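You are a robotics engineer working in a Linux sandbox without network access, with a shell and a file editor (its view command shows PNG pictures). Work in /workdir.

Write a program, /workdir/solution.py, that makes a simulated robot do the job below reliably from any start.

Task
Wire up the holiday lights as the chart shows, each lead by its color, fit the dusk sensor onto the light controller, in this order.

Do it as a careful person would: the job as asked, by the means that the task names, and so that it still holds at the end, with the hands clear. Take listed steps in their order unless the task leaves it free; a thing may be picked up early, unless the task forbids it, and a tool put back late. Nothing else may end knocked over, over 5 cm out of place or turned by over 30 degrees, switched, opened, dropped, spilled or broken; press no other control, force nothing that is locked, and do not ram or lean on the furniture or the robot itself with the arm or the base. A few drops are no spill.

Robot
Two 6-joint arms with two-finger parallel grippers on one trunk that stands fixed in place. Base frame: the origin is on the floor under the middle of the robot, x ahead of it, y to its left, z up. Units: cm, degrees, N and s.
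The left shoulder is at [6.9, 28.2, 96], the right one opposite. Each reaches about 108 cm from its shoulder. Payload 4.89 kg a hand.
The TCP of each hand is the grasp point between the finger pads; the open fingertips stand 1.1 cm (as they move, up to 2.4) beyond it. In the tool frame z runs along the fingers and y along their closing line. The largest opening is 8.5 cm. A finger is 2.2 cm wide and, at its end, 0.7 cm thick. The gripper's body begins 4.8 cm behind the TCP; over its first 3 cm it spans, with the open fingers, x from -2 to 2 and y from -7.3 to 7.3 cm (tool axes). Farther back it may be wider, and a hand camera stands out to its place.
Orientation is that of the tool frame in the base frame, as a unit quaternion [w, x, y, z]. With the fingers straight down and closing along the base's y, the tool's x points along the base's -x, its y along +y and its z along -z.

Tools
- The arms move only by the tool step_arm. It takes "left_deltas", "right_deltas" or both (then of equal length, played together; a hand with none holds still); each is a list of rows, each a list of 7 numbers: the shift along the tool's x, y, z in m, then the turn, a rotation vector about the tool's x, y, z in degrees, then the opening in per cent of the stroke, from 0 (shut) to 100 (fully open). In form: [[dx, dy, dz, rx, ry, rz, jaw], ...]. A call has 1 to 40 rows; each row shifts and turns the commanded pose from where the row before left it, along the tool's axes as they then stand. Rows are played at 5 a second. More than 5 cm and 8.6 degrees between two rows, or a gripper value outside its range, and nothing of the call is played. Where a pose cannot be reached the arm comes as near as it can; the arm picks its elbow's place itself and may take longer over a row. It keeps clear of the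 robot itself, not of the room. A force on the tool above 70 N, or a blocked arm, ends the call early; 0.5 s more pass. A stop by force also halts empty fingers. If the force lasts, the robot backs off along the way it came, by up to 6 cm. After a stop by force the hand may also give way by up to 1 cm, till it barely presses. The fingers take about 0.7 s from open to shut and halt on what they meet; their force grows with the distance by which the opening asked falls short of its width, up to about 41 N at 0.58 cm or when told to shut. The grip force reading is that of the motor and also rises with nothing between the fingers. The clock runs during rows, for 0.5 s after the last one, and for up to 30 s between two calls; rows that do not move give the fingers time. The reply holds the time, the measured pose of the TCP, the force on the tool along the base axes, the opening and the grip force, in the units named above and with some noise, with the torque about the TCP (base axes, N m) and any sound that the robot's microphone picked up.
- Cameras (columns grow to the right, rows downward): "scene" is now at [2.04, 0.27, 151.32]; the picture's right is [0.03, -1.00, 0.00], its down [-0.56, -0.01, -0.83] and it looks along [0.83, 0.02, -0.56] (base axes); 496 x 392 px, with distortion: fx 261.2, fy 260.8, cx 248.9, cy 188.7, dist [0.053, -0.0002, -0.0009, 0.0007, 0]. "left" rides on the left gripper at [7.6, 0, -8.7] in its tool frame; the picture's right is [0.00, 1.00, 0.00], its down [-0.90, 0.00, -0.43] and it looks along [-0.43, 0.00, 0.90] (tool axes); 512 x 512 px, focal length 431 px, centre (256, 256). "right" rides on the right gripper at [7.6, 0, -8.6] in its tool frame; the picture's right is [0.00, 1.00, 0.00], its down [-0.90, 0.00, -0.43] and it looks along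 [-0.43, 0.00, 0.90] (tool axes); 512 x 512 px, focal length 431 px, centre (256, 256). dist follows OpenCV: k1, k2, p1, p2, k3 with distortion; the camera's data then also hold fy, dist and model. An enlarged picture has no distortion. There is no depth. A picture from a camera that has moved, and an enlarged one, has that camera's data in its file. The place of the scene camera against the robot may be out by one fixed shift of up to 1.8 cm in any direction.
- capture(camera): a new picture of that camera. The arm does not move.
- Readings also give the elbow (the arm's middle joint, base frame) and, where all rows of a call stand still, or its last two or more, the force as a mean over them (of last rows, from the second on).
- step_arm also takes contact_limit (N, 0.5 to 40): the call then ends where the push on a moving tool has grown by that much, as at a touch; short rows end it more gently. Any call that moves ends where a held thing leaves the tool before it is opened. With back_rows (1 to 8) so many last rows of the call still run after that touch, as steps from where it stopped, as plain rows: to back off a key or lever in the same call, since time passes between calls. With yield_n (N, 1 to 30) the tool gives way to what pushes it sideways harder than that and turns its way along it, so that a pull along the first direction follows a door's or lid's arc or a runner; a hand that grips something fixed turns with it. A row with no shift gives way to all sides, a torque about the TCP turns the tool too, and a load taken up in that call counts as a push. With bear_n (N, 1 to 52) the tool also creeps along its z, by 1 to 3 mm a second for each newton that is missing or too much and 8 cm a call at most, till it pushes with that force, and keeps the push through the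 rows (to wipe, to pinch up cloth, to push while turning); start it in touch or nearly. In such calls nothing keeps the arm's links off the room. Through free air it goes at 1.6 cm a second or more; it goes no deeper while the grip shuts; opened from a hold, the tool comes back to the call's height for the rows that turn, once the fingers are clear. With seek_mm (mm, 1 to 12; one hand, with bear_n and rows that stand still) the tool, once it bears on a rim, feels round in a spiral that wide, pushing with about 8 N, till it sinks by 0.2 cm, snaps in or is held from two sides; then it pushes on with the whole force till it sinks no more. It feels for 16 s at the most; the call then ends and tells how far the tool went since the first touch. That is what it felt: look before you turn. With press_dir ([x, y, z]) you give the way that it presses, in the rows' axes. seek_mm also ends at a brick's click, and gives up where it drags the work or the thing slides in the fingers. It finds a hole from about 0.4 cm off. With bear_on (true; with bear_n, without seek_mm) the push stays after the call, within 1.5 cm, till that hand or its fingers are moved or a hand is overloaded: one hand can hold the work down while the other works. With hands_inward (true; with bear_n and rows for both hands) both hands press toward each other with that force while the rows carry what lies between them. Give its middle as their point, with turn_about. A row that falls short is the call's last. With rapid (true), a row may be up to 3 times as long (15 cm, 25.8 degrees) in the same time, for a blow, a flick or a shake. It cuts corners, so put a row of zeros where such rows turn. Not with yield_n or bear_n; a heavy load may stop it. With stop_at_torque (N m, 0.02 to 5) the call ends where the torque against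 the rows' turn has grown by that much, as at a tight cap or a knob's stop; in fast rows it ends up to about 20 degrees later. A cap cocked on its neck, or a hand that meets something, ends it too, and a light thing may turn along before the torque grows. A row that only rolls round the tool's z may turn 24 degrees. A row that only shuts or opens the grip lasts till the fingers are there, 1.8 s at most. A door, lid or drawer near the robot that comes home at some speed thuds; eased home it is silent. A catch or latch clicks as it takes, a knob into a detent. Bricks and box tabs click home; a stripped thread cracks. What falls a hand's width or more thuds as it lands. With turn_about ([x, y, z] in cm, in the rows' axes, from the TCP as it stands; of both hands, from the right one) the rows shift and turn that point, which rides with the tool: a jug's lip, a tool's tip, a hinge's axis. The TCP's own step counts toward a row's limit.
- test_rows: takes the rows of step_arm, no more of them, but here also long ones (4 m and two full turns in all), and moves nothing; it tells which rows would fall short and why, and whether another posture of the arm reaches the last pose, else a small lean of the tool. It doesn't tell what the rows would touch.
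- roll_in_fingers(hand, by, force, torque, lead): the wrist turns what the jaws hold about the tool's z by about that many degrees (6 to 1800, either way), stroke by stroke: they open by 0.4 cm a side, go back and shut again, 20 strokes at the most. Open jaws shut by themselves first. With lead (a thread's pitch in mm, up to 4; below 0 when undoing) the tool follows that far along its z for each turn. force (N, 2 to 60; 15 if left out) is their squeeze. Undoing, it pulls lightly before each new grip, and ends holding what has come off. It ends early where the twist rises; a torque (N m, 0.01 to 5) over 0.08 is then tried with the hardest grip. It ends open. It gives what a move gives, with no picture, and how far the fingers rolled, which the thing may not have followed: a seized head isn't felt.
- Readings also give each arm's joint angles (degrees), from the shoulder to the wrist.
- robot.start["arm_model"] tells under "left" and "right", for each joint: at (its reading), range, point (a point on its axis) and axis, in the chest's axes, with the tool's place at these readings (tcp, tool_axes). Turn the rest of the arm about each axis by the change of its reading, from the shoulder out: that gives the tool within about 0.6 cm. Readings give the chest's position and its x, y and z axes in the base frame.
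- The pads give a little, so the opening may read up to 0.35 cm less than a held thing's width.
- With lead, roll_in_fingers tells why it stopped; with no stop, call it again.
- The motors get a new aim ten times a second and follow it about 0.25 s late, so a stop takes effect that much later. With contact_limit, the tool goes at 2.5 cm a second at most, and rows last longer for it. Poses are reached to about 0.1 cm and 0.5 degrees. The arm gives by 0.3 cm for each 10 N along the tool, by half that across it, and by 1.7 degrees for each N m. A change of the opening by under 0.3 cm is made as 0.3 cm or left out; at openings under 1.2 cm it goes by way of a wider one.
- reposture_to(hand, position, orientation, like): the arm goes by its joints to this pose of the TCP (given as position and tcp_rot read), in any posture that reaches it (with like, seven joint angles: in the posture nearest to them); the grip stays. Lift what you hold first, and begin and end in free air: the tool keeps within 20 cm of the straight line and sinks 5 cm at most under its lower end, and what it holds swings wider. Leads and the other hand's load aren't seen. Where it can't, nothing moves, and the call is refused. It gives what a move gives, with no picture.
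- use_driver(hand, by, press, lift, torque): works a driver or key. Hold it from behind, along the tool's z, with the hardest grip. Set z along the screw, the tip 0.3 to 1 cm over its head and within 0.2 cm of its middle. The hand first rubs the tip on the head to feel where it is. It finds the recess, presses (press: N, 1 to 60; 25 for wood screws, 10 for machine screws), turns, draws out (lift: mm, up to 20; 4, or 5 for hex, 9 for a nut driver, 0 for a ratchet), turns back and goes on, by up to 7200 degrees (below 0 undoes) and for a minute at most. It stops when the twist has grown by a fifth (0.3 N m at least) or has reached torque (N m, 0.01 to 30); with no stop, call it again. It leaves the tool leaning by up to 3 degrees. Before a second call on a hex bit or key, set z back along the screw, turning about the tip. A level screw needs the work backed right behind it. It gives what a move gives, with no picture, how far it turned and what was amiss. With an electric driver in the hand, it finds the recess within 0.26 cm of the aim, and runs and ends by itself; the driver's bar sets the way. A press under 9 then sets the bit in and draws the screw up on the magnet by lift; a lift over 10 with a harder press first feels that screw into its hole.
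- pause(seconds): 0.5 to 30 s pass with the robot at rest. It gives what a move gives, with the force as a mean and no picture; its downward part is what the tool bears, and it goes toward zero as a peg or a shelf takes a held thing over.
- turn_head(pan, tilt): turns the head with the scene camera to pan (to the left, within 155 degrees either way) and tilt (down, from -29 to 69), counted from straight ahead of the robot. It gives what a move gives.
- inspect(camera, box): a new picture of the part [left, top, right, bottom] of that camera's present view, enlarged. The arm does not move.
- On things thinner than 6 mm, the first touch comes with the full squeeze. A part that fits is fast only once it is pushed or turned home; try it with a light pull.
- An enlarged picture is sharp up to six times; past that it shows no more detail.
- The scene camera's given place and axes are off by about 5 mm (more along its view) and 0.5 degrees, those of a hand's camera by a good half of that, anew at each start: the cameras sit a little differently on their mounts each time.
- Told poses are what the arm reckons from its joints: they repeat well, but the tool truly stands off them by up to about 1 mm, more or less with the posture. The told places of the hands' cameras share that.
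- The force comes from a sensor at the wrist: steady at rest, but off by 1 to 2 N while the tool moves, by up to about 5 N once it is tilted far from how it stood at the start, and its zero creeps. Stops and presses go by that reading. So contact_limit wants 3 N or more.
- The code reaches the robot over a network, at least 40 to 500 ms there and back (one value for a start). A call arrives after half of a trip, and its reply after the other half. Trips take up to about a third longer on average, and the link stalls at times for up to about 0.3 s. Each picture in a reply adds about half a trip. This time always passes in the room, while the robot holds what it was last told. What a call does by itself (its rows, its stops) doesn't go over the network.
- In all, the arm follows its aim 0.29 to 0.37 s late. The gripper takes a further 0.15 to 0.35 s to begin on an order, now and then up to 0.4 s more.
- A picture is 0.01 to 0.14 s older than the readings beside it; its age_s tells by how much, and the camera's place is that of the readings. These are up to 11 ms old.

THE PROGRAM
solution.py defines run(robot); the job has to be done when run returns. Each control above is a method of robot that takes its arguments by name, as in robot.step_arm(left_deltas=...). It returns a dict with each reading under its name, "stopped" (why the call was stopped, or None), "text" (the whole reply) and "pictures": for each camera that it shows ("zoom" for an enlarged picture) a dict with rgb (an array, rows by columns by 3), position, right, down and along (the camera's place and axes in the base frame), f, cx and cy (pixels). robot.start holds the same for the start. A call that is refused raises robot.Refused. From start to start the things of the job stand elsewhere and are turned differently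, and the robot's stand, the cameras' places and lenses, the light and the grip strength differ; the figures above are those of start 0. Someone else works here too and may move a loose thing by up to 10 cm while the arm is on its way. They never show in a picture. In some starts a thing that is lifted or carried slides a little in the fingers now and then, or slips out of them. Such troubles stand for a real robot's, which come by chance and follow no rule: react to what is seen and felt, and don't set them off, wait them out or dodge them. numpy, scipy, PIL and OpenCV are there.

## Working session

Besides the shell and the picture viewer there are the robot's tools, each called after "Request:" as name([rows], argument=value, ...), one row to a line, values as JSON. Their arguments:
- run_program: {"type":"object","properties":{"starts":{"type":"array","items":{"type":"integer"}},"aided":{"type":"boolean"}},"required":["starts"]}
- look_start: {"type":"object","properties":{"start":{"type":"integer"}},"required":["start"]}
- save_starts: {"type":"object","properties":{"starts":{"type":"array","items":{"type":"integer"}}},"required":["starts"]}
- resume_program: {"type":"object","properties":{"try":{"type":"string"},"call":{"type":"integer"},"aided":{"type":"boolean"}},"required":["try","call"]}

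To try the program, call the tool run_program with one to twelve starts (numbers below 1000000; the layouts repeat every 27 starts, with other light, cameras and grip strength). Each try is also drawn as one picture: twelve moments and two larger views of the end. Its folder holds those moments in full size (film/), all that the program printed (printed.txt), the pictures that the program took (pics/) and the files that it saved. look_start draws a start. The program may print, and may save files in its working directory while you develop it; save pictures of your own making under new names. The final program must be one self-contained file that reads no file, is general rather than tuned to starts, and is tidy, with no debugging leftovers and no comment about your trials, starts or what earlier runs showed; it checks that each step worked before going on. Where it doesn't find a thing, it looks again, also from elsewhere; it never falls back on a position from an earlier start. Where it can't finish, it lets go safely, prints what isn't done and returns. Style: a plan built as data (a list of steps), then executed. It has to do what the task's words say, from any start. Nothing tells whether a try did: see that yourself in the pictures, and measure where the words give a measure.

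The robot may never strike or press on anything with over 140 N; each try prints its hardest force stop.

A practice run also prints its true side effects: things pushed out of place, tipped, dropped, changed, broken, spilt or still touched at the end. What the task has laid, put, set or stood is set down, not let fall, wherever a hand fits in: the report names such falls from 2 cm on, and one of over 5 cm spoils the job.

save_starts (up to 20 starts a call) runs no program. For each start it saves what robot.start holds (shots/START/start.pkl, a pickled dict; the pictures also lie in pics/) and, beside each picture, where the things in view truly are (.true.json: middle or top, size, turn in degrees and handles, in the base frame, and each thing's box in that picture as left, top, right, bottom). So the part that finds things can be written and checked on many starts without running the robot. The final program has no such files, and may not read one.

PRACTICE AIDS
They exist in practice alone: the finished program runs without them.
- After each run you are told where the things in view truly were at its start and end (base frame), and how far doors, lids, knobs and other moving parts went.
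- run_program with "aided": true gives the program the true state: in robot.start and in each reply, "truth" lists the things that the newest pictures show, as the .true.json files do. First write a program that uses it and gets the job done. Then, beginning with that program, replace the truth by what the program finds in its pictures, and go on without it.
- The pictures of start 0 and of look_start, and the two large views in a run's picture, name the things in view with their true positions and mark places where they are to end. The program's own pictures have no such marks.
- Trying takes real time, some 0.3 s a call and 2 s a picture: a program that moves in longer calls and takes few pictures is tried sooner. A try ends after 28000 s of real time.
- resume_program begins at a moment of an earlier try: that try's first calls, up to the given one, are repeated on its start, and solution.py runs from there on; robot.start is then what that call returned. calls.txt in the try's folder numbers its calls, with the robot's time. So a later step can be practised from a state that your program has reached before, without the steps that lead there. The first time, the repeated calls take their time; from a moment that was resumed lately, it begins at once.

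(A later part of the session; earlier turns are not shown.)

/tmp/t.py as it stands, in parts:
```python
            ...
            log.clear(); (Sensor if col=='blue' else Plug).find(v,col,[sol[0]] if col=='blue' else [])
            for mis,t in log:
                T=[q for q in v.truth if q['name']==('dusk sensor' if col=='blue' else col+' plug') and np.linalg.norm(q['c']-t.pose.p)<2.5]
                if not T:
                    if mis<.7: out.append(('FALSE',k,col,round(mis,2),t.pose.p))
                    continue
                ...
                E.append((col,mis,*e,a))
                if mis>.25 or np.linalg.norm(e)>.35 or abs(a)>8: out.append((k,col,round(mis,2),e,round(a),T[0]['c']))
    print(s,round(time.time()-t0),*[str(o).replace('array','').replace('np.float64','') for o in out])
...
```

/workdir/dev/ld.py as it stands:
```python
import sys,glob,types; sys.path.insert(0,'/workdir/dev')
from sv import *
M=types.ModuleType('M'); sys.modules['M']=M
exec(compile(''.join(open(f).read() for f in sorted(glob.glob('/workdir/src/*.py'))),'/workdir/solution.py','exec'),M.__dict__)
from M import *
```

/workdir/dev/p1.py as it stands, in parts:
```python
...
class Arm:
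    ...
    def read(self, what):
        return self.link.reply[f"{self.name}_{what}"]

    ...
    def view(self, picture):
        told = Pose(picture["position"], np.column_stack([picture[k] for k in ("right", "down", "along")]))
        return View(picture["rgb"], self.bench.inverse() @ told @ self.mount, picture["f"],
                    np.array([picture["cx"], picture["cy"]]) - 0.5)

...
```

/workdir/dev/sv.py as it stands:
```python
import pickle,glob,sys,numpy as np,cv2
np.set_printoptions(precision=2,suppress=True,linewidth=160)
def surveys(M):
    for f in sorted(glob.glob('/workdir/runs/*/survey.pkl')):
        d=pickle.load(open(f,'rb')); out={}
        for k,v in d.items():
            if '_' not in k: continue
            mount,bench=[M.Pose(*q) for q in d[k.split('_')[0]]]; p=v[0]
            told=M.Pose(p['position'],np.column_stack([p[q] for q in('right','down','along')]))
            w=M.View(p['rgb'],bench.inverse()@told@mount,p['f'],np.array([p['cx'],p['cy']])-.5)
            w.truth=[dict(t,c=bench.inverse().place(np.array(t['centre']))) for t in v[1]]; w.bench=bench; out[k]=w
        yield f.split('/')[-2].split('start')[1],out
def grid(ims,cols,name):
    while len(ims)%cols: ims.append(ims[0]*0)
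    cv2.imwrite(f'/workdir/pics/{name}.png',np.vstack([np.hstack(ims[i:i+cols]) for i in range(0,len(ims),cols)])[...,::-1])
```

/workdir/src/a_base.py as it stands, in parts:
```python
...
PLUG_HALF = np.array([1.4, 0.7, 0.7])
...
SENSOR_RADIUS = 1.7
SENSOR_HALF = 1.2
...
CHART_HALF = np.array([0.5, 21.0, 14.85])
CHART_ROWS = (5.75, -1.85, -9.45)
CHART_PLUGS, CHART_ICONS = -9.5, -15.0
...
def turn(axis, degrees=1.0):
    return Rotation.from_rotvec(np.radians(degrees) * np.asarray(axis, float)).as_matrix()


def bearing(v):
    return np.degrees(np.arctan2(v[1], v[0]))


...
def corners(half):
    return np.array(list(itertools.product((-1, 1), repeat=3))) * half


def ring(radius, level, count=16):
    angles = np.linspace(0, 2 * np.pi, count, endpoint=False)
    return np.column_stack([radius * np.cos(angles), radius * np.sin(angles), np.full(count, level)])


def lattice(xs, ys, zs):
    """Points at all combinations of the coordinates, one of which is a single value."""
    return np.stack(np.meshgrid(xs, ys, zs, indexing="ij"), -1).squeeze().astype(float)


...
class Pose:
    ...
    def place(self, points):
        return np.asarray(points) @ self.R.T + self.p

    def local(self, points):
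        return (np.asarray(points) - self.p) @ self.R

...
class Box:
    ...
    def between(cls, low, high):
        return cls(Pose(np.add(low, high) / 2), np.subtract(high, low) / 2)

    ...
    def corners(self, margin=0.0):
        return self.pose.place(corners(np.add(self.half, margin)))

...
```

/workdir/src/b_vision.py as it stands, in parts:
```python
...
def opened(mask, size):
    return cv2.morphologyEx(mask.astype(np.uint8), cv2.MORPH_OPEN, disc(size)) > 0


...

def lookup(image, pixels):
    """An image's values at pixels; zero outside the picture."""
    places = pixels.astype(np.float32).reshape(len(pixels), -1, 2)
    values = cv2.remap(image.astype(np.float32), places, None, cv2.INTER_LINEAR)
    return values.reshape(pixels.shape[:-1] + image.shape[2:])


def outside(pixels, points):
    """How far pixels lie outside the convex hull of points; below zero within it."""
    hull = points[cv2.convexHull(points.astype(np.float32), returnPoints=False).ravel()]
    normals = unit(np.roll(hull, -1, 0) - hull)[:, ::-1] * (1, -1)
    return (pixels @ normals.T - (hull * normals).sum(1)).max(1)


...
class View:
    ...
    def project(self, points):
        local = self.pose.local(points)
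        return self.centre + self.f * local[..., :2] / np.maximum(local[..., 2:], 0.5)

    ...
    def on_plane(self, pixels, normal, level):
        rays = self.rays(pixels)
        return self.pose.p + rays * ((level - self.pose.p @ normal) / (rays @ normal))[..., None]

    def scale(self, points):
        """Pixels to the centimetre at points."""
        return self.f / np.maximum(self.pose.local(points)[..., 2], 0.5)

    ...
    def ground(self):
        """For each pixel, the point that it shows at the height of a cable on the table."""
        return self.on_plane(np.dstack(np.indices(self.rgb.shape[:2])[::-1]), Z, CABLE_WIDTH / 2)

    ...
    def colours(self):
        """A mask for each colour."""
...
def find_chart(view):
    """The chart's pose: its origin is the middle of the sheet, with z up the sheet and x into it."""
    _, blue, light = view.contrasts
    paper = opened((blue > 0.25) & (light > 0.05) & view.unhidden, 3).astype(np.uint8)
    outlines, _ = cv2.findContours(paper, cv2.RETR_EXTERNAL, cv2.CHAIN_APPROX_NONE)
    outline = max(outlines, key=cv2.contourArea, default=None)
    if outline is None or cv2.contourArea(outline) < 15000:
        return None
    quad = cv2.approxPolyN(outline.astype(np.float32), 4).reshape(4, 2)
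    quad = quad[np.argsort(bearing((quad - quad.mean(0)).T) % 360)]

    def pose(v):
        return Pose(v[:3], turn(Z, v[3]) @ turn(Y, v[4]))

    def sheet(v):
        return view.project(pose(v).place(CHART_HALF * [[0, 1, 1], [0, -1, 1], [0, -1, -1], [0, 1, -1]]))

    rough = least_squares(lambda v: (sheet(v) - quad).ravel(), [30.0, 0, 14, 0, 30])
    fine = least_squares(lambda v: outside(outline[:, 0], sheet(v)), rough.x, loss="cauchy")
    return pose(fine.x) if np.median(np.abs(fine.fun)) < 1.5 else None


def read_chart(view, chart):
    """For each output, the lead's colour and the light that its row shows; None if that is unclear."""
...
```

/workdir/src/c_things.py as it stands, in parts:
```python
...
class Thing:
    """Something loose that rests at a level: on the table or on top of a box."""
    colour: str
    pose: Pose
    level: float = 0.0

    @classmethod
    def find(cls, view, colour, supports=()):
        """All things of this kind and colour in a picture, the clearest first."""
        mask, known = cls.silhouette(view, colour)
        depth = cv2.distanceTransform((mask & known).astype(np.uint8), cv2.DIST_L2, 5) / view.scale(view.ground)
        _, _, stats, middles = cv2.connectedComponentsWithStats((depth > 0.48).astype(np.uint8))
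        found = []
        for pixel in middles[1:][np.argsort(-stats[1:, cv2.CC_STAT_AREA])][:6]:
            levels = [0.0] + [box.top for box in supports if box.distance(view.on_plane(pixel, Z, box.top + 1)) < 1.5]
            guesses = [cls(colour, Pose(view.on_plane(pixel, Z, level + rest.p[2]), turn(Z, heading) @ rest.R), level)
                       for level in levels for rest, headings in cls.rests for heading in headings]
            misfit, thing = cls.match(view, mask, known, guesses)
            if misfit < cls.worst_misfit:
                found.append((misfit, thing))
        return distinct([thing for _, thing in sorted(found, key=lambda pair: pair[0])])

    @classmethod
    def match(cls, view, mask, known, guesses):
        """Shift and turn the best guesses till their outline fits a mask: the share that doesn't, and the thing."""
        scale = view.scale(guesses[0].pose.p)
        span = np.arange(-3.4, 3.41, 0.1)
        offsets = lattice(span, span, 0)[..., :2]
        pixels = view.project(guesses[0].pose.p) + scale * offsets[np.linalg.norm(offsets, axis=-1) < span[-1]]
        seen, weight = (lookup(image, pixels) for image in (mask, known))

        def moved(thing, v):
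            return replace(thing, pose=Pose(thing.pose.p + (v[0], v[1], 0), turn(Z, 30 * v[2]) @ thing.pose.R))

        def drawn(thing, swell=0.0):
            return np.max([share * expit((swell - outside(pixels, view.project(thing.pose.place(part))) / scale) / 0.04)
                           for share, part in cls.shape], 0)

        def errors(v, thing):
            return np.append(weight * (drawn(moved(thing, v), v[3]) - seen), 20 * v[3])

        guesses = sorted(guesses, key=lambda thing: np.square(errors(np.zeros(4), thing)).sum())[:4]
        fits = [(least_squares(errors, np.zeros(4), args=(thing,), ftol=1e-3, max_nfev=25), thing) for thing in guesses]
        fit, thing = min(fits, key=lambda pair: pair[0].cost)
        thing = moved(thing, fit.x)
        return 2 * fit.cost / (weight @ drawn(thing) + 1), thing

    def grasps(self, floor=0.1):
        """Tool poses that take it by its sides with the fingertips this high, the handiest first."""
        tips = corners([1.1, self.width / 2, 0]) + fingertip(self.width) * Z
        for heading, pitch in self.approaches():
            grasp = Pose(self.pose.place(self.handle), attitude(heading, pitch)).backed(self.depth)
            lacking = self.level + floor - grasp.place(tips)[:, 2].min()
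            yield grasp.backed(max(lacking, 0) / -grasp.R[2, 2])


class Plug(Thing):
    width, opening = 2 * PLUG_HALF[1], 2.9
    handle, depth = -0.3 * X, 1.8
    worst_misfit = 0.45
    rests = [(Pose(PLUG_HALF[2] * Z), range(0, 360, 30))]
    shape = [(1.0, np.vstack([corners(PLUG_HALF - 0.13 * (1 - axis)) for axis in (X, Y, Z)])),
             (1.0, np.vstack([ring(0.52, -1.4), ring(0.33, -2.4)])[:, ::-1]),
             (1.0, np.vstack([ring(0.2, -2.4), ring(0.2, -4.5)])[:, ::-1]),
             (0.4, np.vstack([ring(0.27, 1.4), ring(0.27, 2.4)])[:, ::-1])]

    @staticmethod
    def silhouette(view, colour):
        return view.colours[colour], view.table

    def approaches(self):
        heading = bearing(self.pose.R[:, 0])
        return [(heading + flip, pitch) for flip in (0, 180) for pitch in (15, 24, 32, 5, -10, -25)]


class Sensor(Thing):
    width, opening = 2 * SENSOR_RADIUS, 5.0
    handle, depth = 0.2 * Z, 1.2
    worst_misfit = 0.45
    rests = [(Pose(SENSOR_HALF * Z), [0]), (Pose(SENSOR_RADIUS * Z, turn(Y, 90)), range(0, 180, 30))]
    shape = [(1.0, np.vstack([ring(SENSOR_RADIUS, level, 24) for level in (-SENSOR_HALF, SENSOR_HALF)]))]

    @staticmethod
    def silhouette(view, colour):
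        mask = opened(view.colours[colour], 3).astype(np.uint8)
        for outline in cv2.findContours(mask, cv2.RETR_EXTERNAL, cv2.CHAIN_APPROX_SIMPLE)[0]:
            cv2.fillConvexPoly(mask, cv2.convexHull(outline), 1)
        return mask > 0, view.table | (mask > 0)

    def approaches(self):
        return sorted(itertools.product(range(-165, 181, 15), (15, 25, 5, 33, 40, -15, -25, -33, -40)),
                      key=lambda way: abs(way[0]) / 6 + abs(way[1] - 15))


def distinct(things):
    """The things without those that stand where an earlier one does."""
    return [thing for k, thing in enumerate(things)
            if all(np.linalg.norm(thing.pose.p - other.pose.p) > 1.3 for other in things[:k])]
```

View /workdir/pics/a.png

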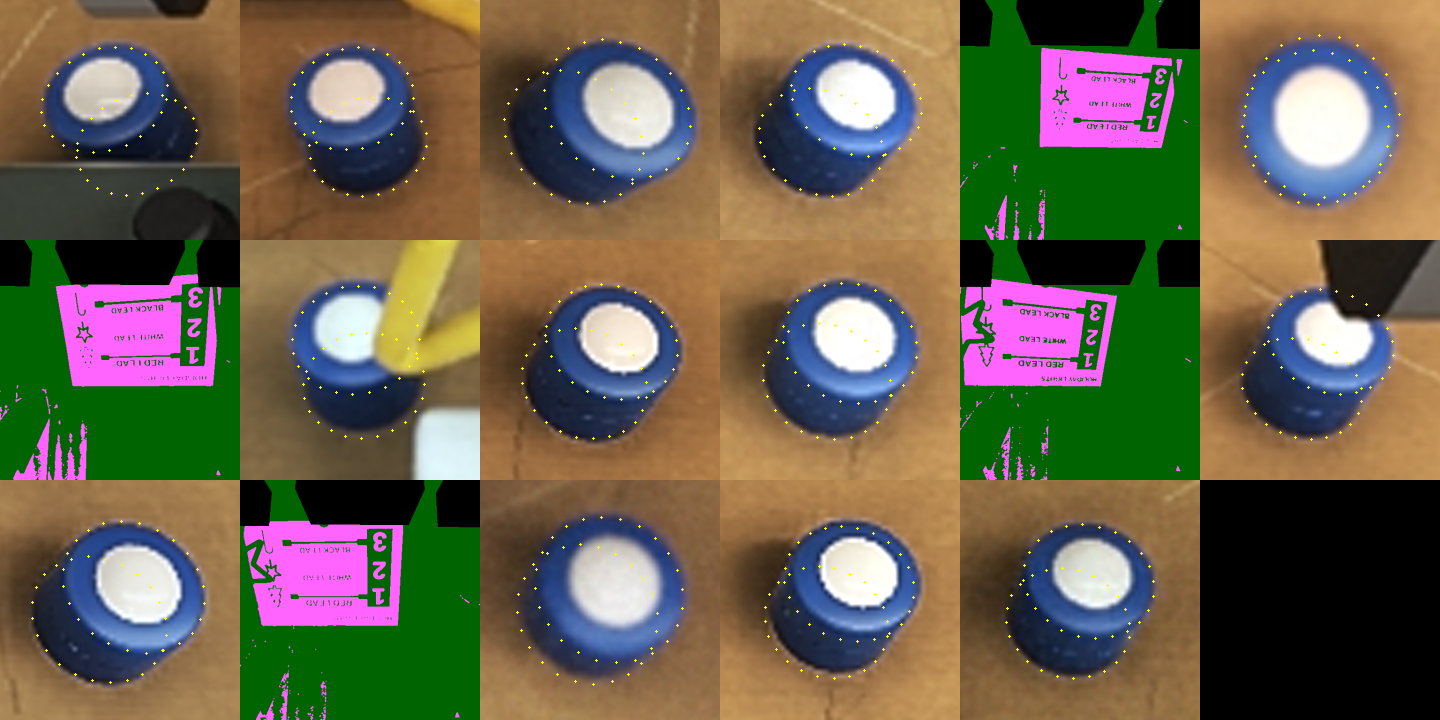

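```bash
cd /workdir && python - <<'E'
s=open('src/b_vision.py').read()
s=s.replace('''    quad = cv2.approxPolyN(outline.astype(np.float32), 4).reshape(4, 2)
    quad = quad[np.argsort(bearing((quad - quad.mean(0)).T) % 360)]

    def pose(v):
        return Pose(v[:3], turn(Z, v[3]) @ turn(Y, v[4]))

    def sheet(v):
        return view.project(pose(v).place(CHART_HALF * [[0, 1, 1], [0, -1, 1], [0, -1, -1], [0, 1, -1]]))

    rough = least_squares(lambda v: (sheet(v) - quad).ravel(), [30.0, 0, 14, 0, 30])
    fine = least_squares(lambda v: outside(outline[:, 0], sheet(v)), rough.x, loss="cauchy")
    return pose(fine.x) if np.median(np.abs(fine.fun)) < 1.5 else None
''','''
    def pose(v):
        return Pose([v[0], v[1], CHART_HEIGHT], turn(Z, v[2]) @ turn(Y, CHART_LEAN))

    def errors(v):
        return outside(outline[:, 0], view.project(pose(v).place(corners(CHART_HALF * (0, 1, 1)))))

    middle = view.on_plane(outline[:, 0].mean(0), Z, CHART_HEIGHT)
    rough = least_squares(errors, [middle[0], middle[1], 0.0], loss="soft_l1")
    fine = least_squares(errors, rough.x, loss="cauchy")
    return pose(fine.x) if np.median(np.abs(fine.fun)) < 2 else None
''')
open('src/b_vision.py','w').write(s)
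s=open('src/a_base.py').read()
s=s.replace('''CHART_ROWS =''','''CHART_HEIGHT, CHART_LEAN = 13.55, 29.5
CHART_ROWS =''')
open('src/a_base.py','w').write(s)
s=open('src/c_things.py').read()
s=s.replace('''        depth = cv2.distanceTransform((mask & known).astype(np.uint8), cv2.DIST_L2, 5) / view.scale(view.ground)''','''        depth = cv2.distanceTransform((mask * known).astype(np.uint8), cv2.DIST_L2, 5) / view.scale(view.ground)''')
s=s.replace("for share, part in cls.shape], 0)","for share, part in thing.parts(view)], 0)")
s=s.replace('''    shape = [(1.0, np.vstack([corners(PLUG_HALF - 0.13 * (1 - axis)) for axis in (X, Y, Z)])),
             (1.0, np.vstack([ring(0.52, -1.4), ring(0.33, -2.4)])[:, ::-1]),
             (1.0, np.vstack([ring(0.2, -2.4), ring(0.2, -4.5)])[:, ::-1]),
             (0.4, np.vstack([ring(0.27, 1.4), ring(0.27, 2.4)])[:, ::-1])]

    @staticmethod
    def silhouette(view, colour):
        return view.colours[colour], view.table
''','''    body = np.vstack([corners(PLUG_HALF - 0.13 * (1 - axis)) for axis in (X, Y, Z)])
    boot = turned((0.52, -1.4), (0.33, -2.4))[:, ::-1]
    cable = turned((0.2, -2.4), (0.2, -4.5))[:, ::-1]
    pin = turned((0.27, 1.4), (0.27, 2.4))[:, ::-1]

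    @staticmethod
    def silhouette(view, colour):
        return view.colours[colour], view.table & (view.ground[..., 0] < 16) & ~filled(view.colours["blue"])

    def parts(self, _view):
        return [(1.0, self.body), (1.0, self.boot), (1.0, self.cable), (0.4, self.pin)]
''')
i=s.index("    rests = [(Pose(SENSOR_HALF"); j=s.index("    def approaches(self):\n        return sorted")
s=s[:i]+'''    rests = [(Pose(SENSOR_HALF * Z), [0]), (Pose(SENSOR_RADIUS * Z, turn(Y, 90)), range(0, 360, 30)),
             (Pose(1.5 * Z, turn(Y, 180)), [0])]
    body = turned((1.5, -SENSOR_HALF), (SENSOR_RADIUS, -1.0), (SENSOR_RADIUS, 1.0), (1.5, SENSOR_HALF))
    dome = turned((1.1, SENSOR_HALF), (0.6, 1.55))

    @staticmethod
    def silhouette(view, colour):
        """One on the blue body and two on the dome."""
        mask = filled(view.colours[colour])
        return mask * (1 + view.colours["white"]), view.table | mask

    def parts(self, view):
        return [(1.0, self.body), (2.0 * (self.pose.local(view.pose.p)[2] > SENSOR_HALF), self.dome)]

'''+s[j:]
open('src/c_things.py','w').write(s)
s=open('src/b_vision.py').read()
s=s.replace('''def lookup(''','''def filled(mask):
    """A mask without specks, each of its patches grown to its convex hull."""
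    mask = opened(mask, 3).astype(np.uint8)
    for outline in cv2.findContours(mask, cv2.RETR_EXTERNAL, cv2.CHAIN_APPROX_SIMPLE)[0]:
        cv2.fillConvexPoly(mask, cv2.convexHull(outline), 1)
    return mask > 0


def lookup(''',1)
open('src/b_vision.py','w').write(s)
s=open('src/a_base.py').read()
s=s.replace('''def lattice(''','''def turned(*profile):
    """Points on a body of revolution about z, given by radii and their levels."""
    return np.vstack([ring(radius, level) for radius, level in profile])


def lattice(''',1)
open('src/a_base.py','w').write(s)
E
sed -i 's/if mis>.25 or/if mis>.15 or/' /tmp/t.py; python /tmp/t.py
```

```text
13 9 (([32.15, -7.15, 13.55]), 'rtwsbc')
6 8 (([28.66, -5.36, 13.55]), 'rtwsbc') ('FALSE', 'right_over-12', 'blue', (0.03), ([ 16.88, -11.25,   1.2 ]))
11 13 (([29.3 , -1.87, 13.55]), 'rtwsbc') ('FALSE', 'left_over12', 'red', (0.53), ([-15.87,  -8.96,   0.7 ])) ('right_over-12', 'red', (0.11), ([-0.39,  0.15]), -10, ([-5.89,  9.72,  0.75])) ('FALSE', 'right_over-38', 'blue', (0.07), ([ 26.52, -41.42,   1.2 ])) ('FALSE', 'right_back', 'blue', (0.09), ([ 26.26, -41.41,   1.5 ]))
12 9 (([ 29.76, -11.44,  13.55]), None)Traceback (most recent call last):
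  File "/tmp/t.py", line 14, in <module>
    v.edge=-25.3; v.solids=[b.corners(.4) for b in sol+[Box.between((6.3,y-7,7),(7.7,y+7,28)) for y in(-23,20.5,33.5)]+[Box(c,CHART_HALF)]]
                            ~~~~~~~~~^^^^
  File "/workdir/solution.py", line 146, in corners
    size = int(size) // 2 * 2 + 1
               ^^^^^^^^^^^^^^^
AttributeError: 'NoneType' object has no attribute 'place'
```

```bash
cd /workdir && cat > /tmp/t3.py <<'E'
import sys; sys.path.insert(0,'/workdir/dev')
from ld import *
sol=[Box.between((0,-10,0),(10,10,6))]+[Box.between((0,y-4,0),(9,y+4,7)) for y in(-23,20.5,33.5)]
ls=M.least_squares
def f(*a,**k):
    r=ls(*a,**k); print('   ',np.array(a[1]),r.x,np.percentile(abs(r.fun),[30,50,70]),len(r.fun)); return r
M.least_squares=f
for s,d in surveys(M):
    if s in('14','16','22','2','23'):
        view=d['left_chart']; view.solids=[b.corners(.3) for b in sol]; print(s); find_chart(view)
E
python /tmp/t3.py
```

```text
14
    [25.53  9.74  0.  ] [35.9   8.67 -8.86] [ 0.74 14.63 27.59] 1870
    [35.9   8.67 -8.86] [35.93  8.64 -8.47] [ 0.64 14.64 27.65] 1870
16
    [18.99  7.    0.  ] [29.46  3.86  7.86] [ 1.94 16.48 30.68] 2179
    [29.46  3.86  7.86] [29.23  3.66  9.26] [ 0.77 16.92 31.73] 2179
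2
    [ 25.43 -14.58   0.  ] [ 31.85  -7.52 -30.9 ] [ 2.67  6.38 12.32] 1247
    [ 31.85  -7.52 -30.9 ] [ 32.58  -7.89 -29.16] [ 2.51  6.15 12.94] 1247
22
    [ 18.13 -11.15   0.  ] [28.53 -8.99  2.43] [ 1.24  2.62 12.22] 1363
    [28.53 -8.99  2.43] [28.14 -9.17  1.55] [1.   1.64 9.91] 1363
23
    [19.64  1.8   0.  ] [30.49  5.47 -9.9 ] [1.27 3.01 5.32] 1118
    [30.49  5.47 -9.9 ] [ 28.35   6.14 -17.61] [0.51 1.18 2.07] 1118
```

```bash
cd /workdir && python - <<'E'
s=open('src/b_vision.py').read()
i=s.index("    paper = opened((blue > 0.25)"); j=s.index("    def pose(v):\n        return Pose([v[0]")
s=s[:i]+'''    paper = filled((blue > 0.28) & (light > 0.05) & view.unhidden)
    outlines, _ = cv2.findContours(paper.astype(np.uint8), cv2.RETR_EXTERNAL, cv2.CHAIN_APPROX_NONE)
    outline = max(outlines, key=cv2.contourArea, default=None)
    if outline is None or cv2.contourArea(outline) < 15000:
        return None

'''+s[j:]
s=s.replace("return pose(fine.x) if np.median(np.abs(fine.fun)) < 2 else None","return pose(fine.x) if np.percentile(np.abs(fine.fun), 60) < 2 else None")
open('src/b_vision.py','w').write(s)
E
sed -i 's/+\[Box(c,CHART_HALF)\]\]/+([Box(c,CHART_HALF)] if c else [])]/' /tmp/t.py; python /tmp/t.py
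```

```text
13 10 (([31.8 , -7.12, 13.55]), 'rtwsbc')
6 9 (([28.28, -5.34, 13.55]), 'rtwsbc') ('FALSE', 'right_over-12', 'blue', (0.03), ([ 16.88, -11.25,   1.2 ]))
11 13 (([29.05, -1.94, 13.55]), 'rtwsbc') ('FALSE', 'left_over12', 'red', (0.53), ([-15.87,  -8.96,   0.7 ])) ('right_over-12', 'red', (0.11), ([-0.39,  0.15]), -10, ([-5.89,  9.72,  0.75])) ('FALSE', 'right_over-38', 'blue', (0.07), ([ 26.52, -41.42,   1.2 ])) ('FALSE', 'right_back', 'blue', (0.09), ([ 26.26, -41.41,   1.5 ]))
12 9 (([ 29.56, -11.38,  13.55]), None)
14 7 (([31.61,  9.36, 13.55]), 'rtwsbc') ('left_over38', 'white', (0.14), ([ 0.03, -0.36]), -9, ([-13.92,  17.29,   0.76]))
16 7 (([24.88,  4.6 , 13.55]), 'rtwsbc')
18 9 (([27.74, -2.67, 13.55]), 'rtwsbc') ('left_cal0', 'blue', (0.01), ([-1.2 ,  0.28]), 90, ([ 13.38, -16.99,   1.43])) ('right_cal0', 'black', (0.27), ([ 0.88, -0.6 ]), 90, ([ -2.98, -15.89,   0.67])) ('right_over-12', 'blue', (0.04), ([ 0.47, -0.01]), 0, ([ 13.42, -17.01,   1.37])) ('right_back', 'blue', (0.22), ([-0.01, -0.02]), 90, ([ 13.42, -17.01,   1.37]))
19 10 (([30.01,  6.01, 13.55]), 'rtwsbc') ('FALSE', 'left_cal0', 'white', (0.56), ([-9.81, 10.2 ,  0.7 ])) ('right_over-12', 'white', (0.18), ([-0.25, -0.04]), 1, ([-4.44, 12.6 ,  0.67]))
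2 8 (([ 27.93, -11.51,  13.55]), None)
20 11 (([31.26, -2.65, 13.55]), 'rtwsbc')
22 12 (([26.  , -9.51, 13.55]), None) ('left_over12', 'black', (0.27), ([-0.08, -0.14]), 176, ([ -5.46, -10.93,   0.85])) ('right_cal0', 'black', (0.14), ([-0.29, -0.15]), 14, ([ -5.37, -11.  ,   0.85])) ('right_over-12', 'blue', (0.01), ([-0.22,  0.5 ]), 180, ([  3.32, -39.01,   1.45]))
23 11 (([28.26,  5.78, 13.55]), 'rtwsbc') ('right_over-12', 'red', (0.05), ([0.99, 0.32]), -87, ([-6.04, 12.46,  0.67])) ('right_over-12', 'blue', (0.08), ([-0.26,  0.18]), 90, ([ -0.93, -31.65,   1.37]))
25 8 (([ 29.95, -13.32,  13.55]), None) ('right_over-38', 'blue', (0.07), ([ 0.45, -0.08]), 0, ([  8.78, -35.3 ,   1.4 ])) ('right_back', 'blue', (0.08), ([ 0.29, -0.27]), 0, ([  8.78, -35.3 ,   1.4 ]))
9 11 (([22.77,  2.76, 13.55]), 'rtwsbc') ('right_over-12', 'black', (0.08), ([ 0.91, -0.58]), 95, ([ -4.97, -36.67,   0.66]))
red 105 [0.04 0.01 0.01 0.21] [0.04 0.13 0.09 2.37]
white 56 [ 0.04  0.04 -0.01 -0.01] [0.07 0.12 0.12 2.35]
black 97 [ 0.05  0.   -0.01  0.79] [0.09 0.15 0.14 3.04]
blue 28 [ 0.07  0.1  -0.01  0.  ] [ 0.1   0.34  0.23 90.  ]
```

```bash
cd /workdir && python - <<'E'
s=open('src/c_things.py').read()
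s=s.replace('''    level: float = 0.0

''','''    level: float = 0.0
    misfit: float = 0.0

''',1)
s=s.replace('''            misfit, thing = cls.match(view, mask, known, guesses)
            if misfit < cls.worst_misfit:
                found.append((misfit, thing))
        return distinct([thing for _, thing in sorted(found, key=lambda pair: pair[0])])
''','''            found.append(cls.match(view, mask, known | view.colours["wood"], guesses))
        return distinct(thing for thing in found if thing.misfit < cls.worst_misfit)
''')
s=s.replace('"""All things of this kind and colour in a picture, the clearest first."""','"""All things of this kind and colour in a picture."""')
s=s.replace("fits a mask: the share that doesn't, and the thing.","fits a mask, and give the one that fits best.")
i=s.index("        guesses = sorted(guesses"); j=s.index("    def grasps")
s=s[:i]+'''        def fitted(thing):
            fit = least_squares(errors, np.zeros(4), args=(thing,), ftol=1e-3, max_nfev=25)
            thing = moved(thing, fit.x)
            area = np.minimum(drawn(thing), 1)
            return replace(thing, misfit=(2 * fit.cost + 0.5 * (1 - weight) @ area) / (area.sum() + 1))

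        guesses = sorted(guesses, key=lambda thing: np.square(errors(np.zeros(4), thing)).sum())
        return min(map(fitted, guesses[:4]), key=lambda thing: thing.misfit)

'''+s[j:]
s=s.replace('''    """The things without those that stand where an earlier one does."""
''','''    """The clearest sighting of each thing, the clearest first."""
    things = sorted(things, key=lambda thing: thing.misfit)
''')
s=s.replace("worst_misfit = 0.45","worst_misfit = 0.27",1)
open('src/c_things.py','w').write(s)
E
sed -i 's/for mis,t in log:/for t in log:\n                mis=t.misfit/; s/if mis>.15 or/if mis<t.worst_misfit and (mis>.2 or/; s/abs(a)>8: out/abs(a)>8): out/; s/if mis<.7/if mis<.5/' /tmp/t.py; python /tmp/t.py
```

```text
13 10 (([31.8 , -7.12, 13.55]), 'rtwsbc')
6 9 (([28.28, -5.34, 13.55]), 'rtwsbc') ('FALSE', 'right_over-12', 'blue', (0.09), ([ 16.88, -11.25,   1.2 ]))
11 13 (([29.05, -1.94, 13.55]), 'rtwsbc') ('left_over12', 'red', (0.22), ([ 0.08, -0.05]), -4, ([-11.86,  -9.41,   0.75])) ('right_over-12', 'red', (0.21), ([-0.39,  0.15]), -10, ([-5.89,  9.72,  0.75])) ('FALSE', 'right_over-38', 'blue', (0.08), ([ 26.52, -41.42,   1.2 ])) ('FALSE', 'right_back', 'blue', (0.26), ([ 26.09, -40.96,   1.7 ]))
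12 9 (([ 29.56, -11.38,  13.55]), None) ('left_over12', 'red', (0.19), ([0.35, 0.11]), -14, ([ -6.11, -11.51,   0.69])) ('right_cal0', 'red', (0.23), ([-0.05,  0.08]), -179, ([ -6.14, -11.49,   0.76])) ('right_over-38', 'black', (0.24), ([-0.01, -0.04]), 0, ([ -8.14, -15.39,   0.76]))
14 7 (([31.61,  9.36, 13.55]), 'rtwsbc')
16 7 (([24.88,  4.6 , 13.55]), 'rtwsbc') ('FALSE', 'right_back', 'white', (0.48), ([-15.97, -34.35,   0.7 ]))
18 9 (([27.74, -2.67, 13.55]), 'rtwsbc') ('right_over-12', 'blue', (0.09), ([ 0.47, -0.01]), 0, ([ 13.42, -17.01,   1.37])) ('right_back', 'blue', (0.33), ([-0.29,  0.31]), 90, ([ 13.42, -17.01,   1.37]))
19 9 (([30.01,  6.01, 13.55]), 'rtwsbc')
2 8 (([ 27.93, -11.51,  13.55]), None)
20 10 (([31.26, -2.65, 13.55]), 'rtwsbc') ('left_cal0', 'red', (0.1), ([-0.18,  0.02]), -179, ([-2.97, 12.31,  0.68])) ('right_over-12', 'black', (0.2), ([-0.05,  0.14]), -180, ([ -7.79, -34.9 ,   0.8 ])) ('right_back', 'black', (0.24), ([-0.01,  0.08]), -1, ([-13.85, -15.89,   0.8 ]))
22 12 (([26.  , -9.51, 13.55]), None) ('right_cal0', 'black', (0.25), ([-0.57, -0.28]), -158, ([ -5.37, -11.  ,   0.85])) ('right_over-12', 'blue', (0.31), ([-0.48,  0.73]), 90, ([  3.32, -39.01,   1.45]))
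23 10 (([28.26,  5.78, 13.55]), 'rtwsbc') ('right_cal0', 'red', (0.27), ([ 0.01, -0.08]), 0, ([-6.04, 12.46,  0.67])) ('right_over-12', 'blue', (0.25), ([-0.38,  0.03]), 90, ([ -0.93, -31.65,   1.37]))
25 8 (([ 29.95, -13.32,  13.55]), None) ('left_cal0', 'red', (0.2), ([0.04, 0.05]), 0, ([-11.87,   7.02,   0.71])) ('right_over-38', 'blue', (0.08), ([ 0.45, -0.08]), 0, ([  8.78, -35.3 ,   1.4 ])) ('right_back', 'blue', (0.1), ([ 0.29, -0.27]), 0, ([  8.78, -35.3 ,   1.4 ]))
9 11 (([22.77,  2.76, 13.55]), 'rtwsbc')
red 105 [0.04 0.01 0.01 0.09] [0.31 0.15 0.1  2.63]
white 56 [ 0.04  0.03 -0.01 -0.01] [0.16 0.12 0.12 2.29]
black 97 [ 0.05  0.   -0.01  0.64] [0.14 0.15 0.14 3.11]
blue 28 [ 0.09  0.1  -0.    0.  ] [ 0.27  0.4   0.29 90.  ]
```

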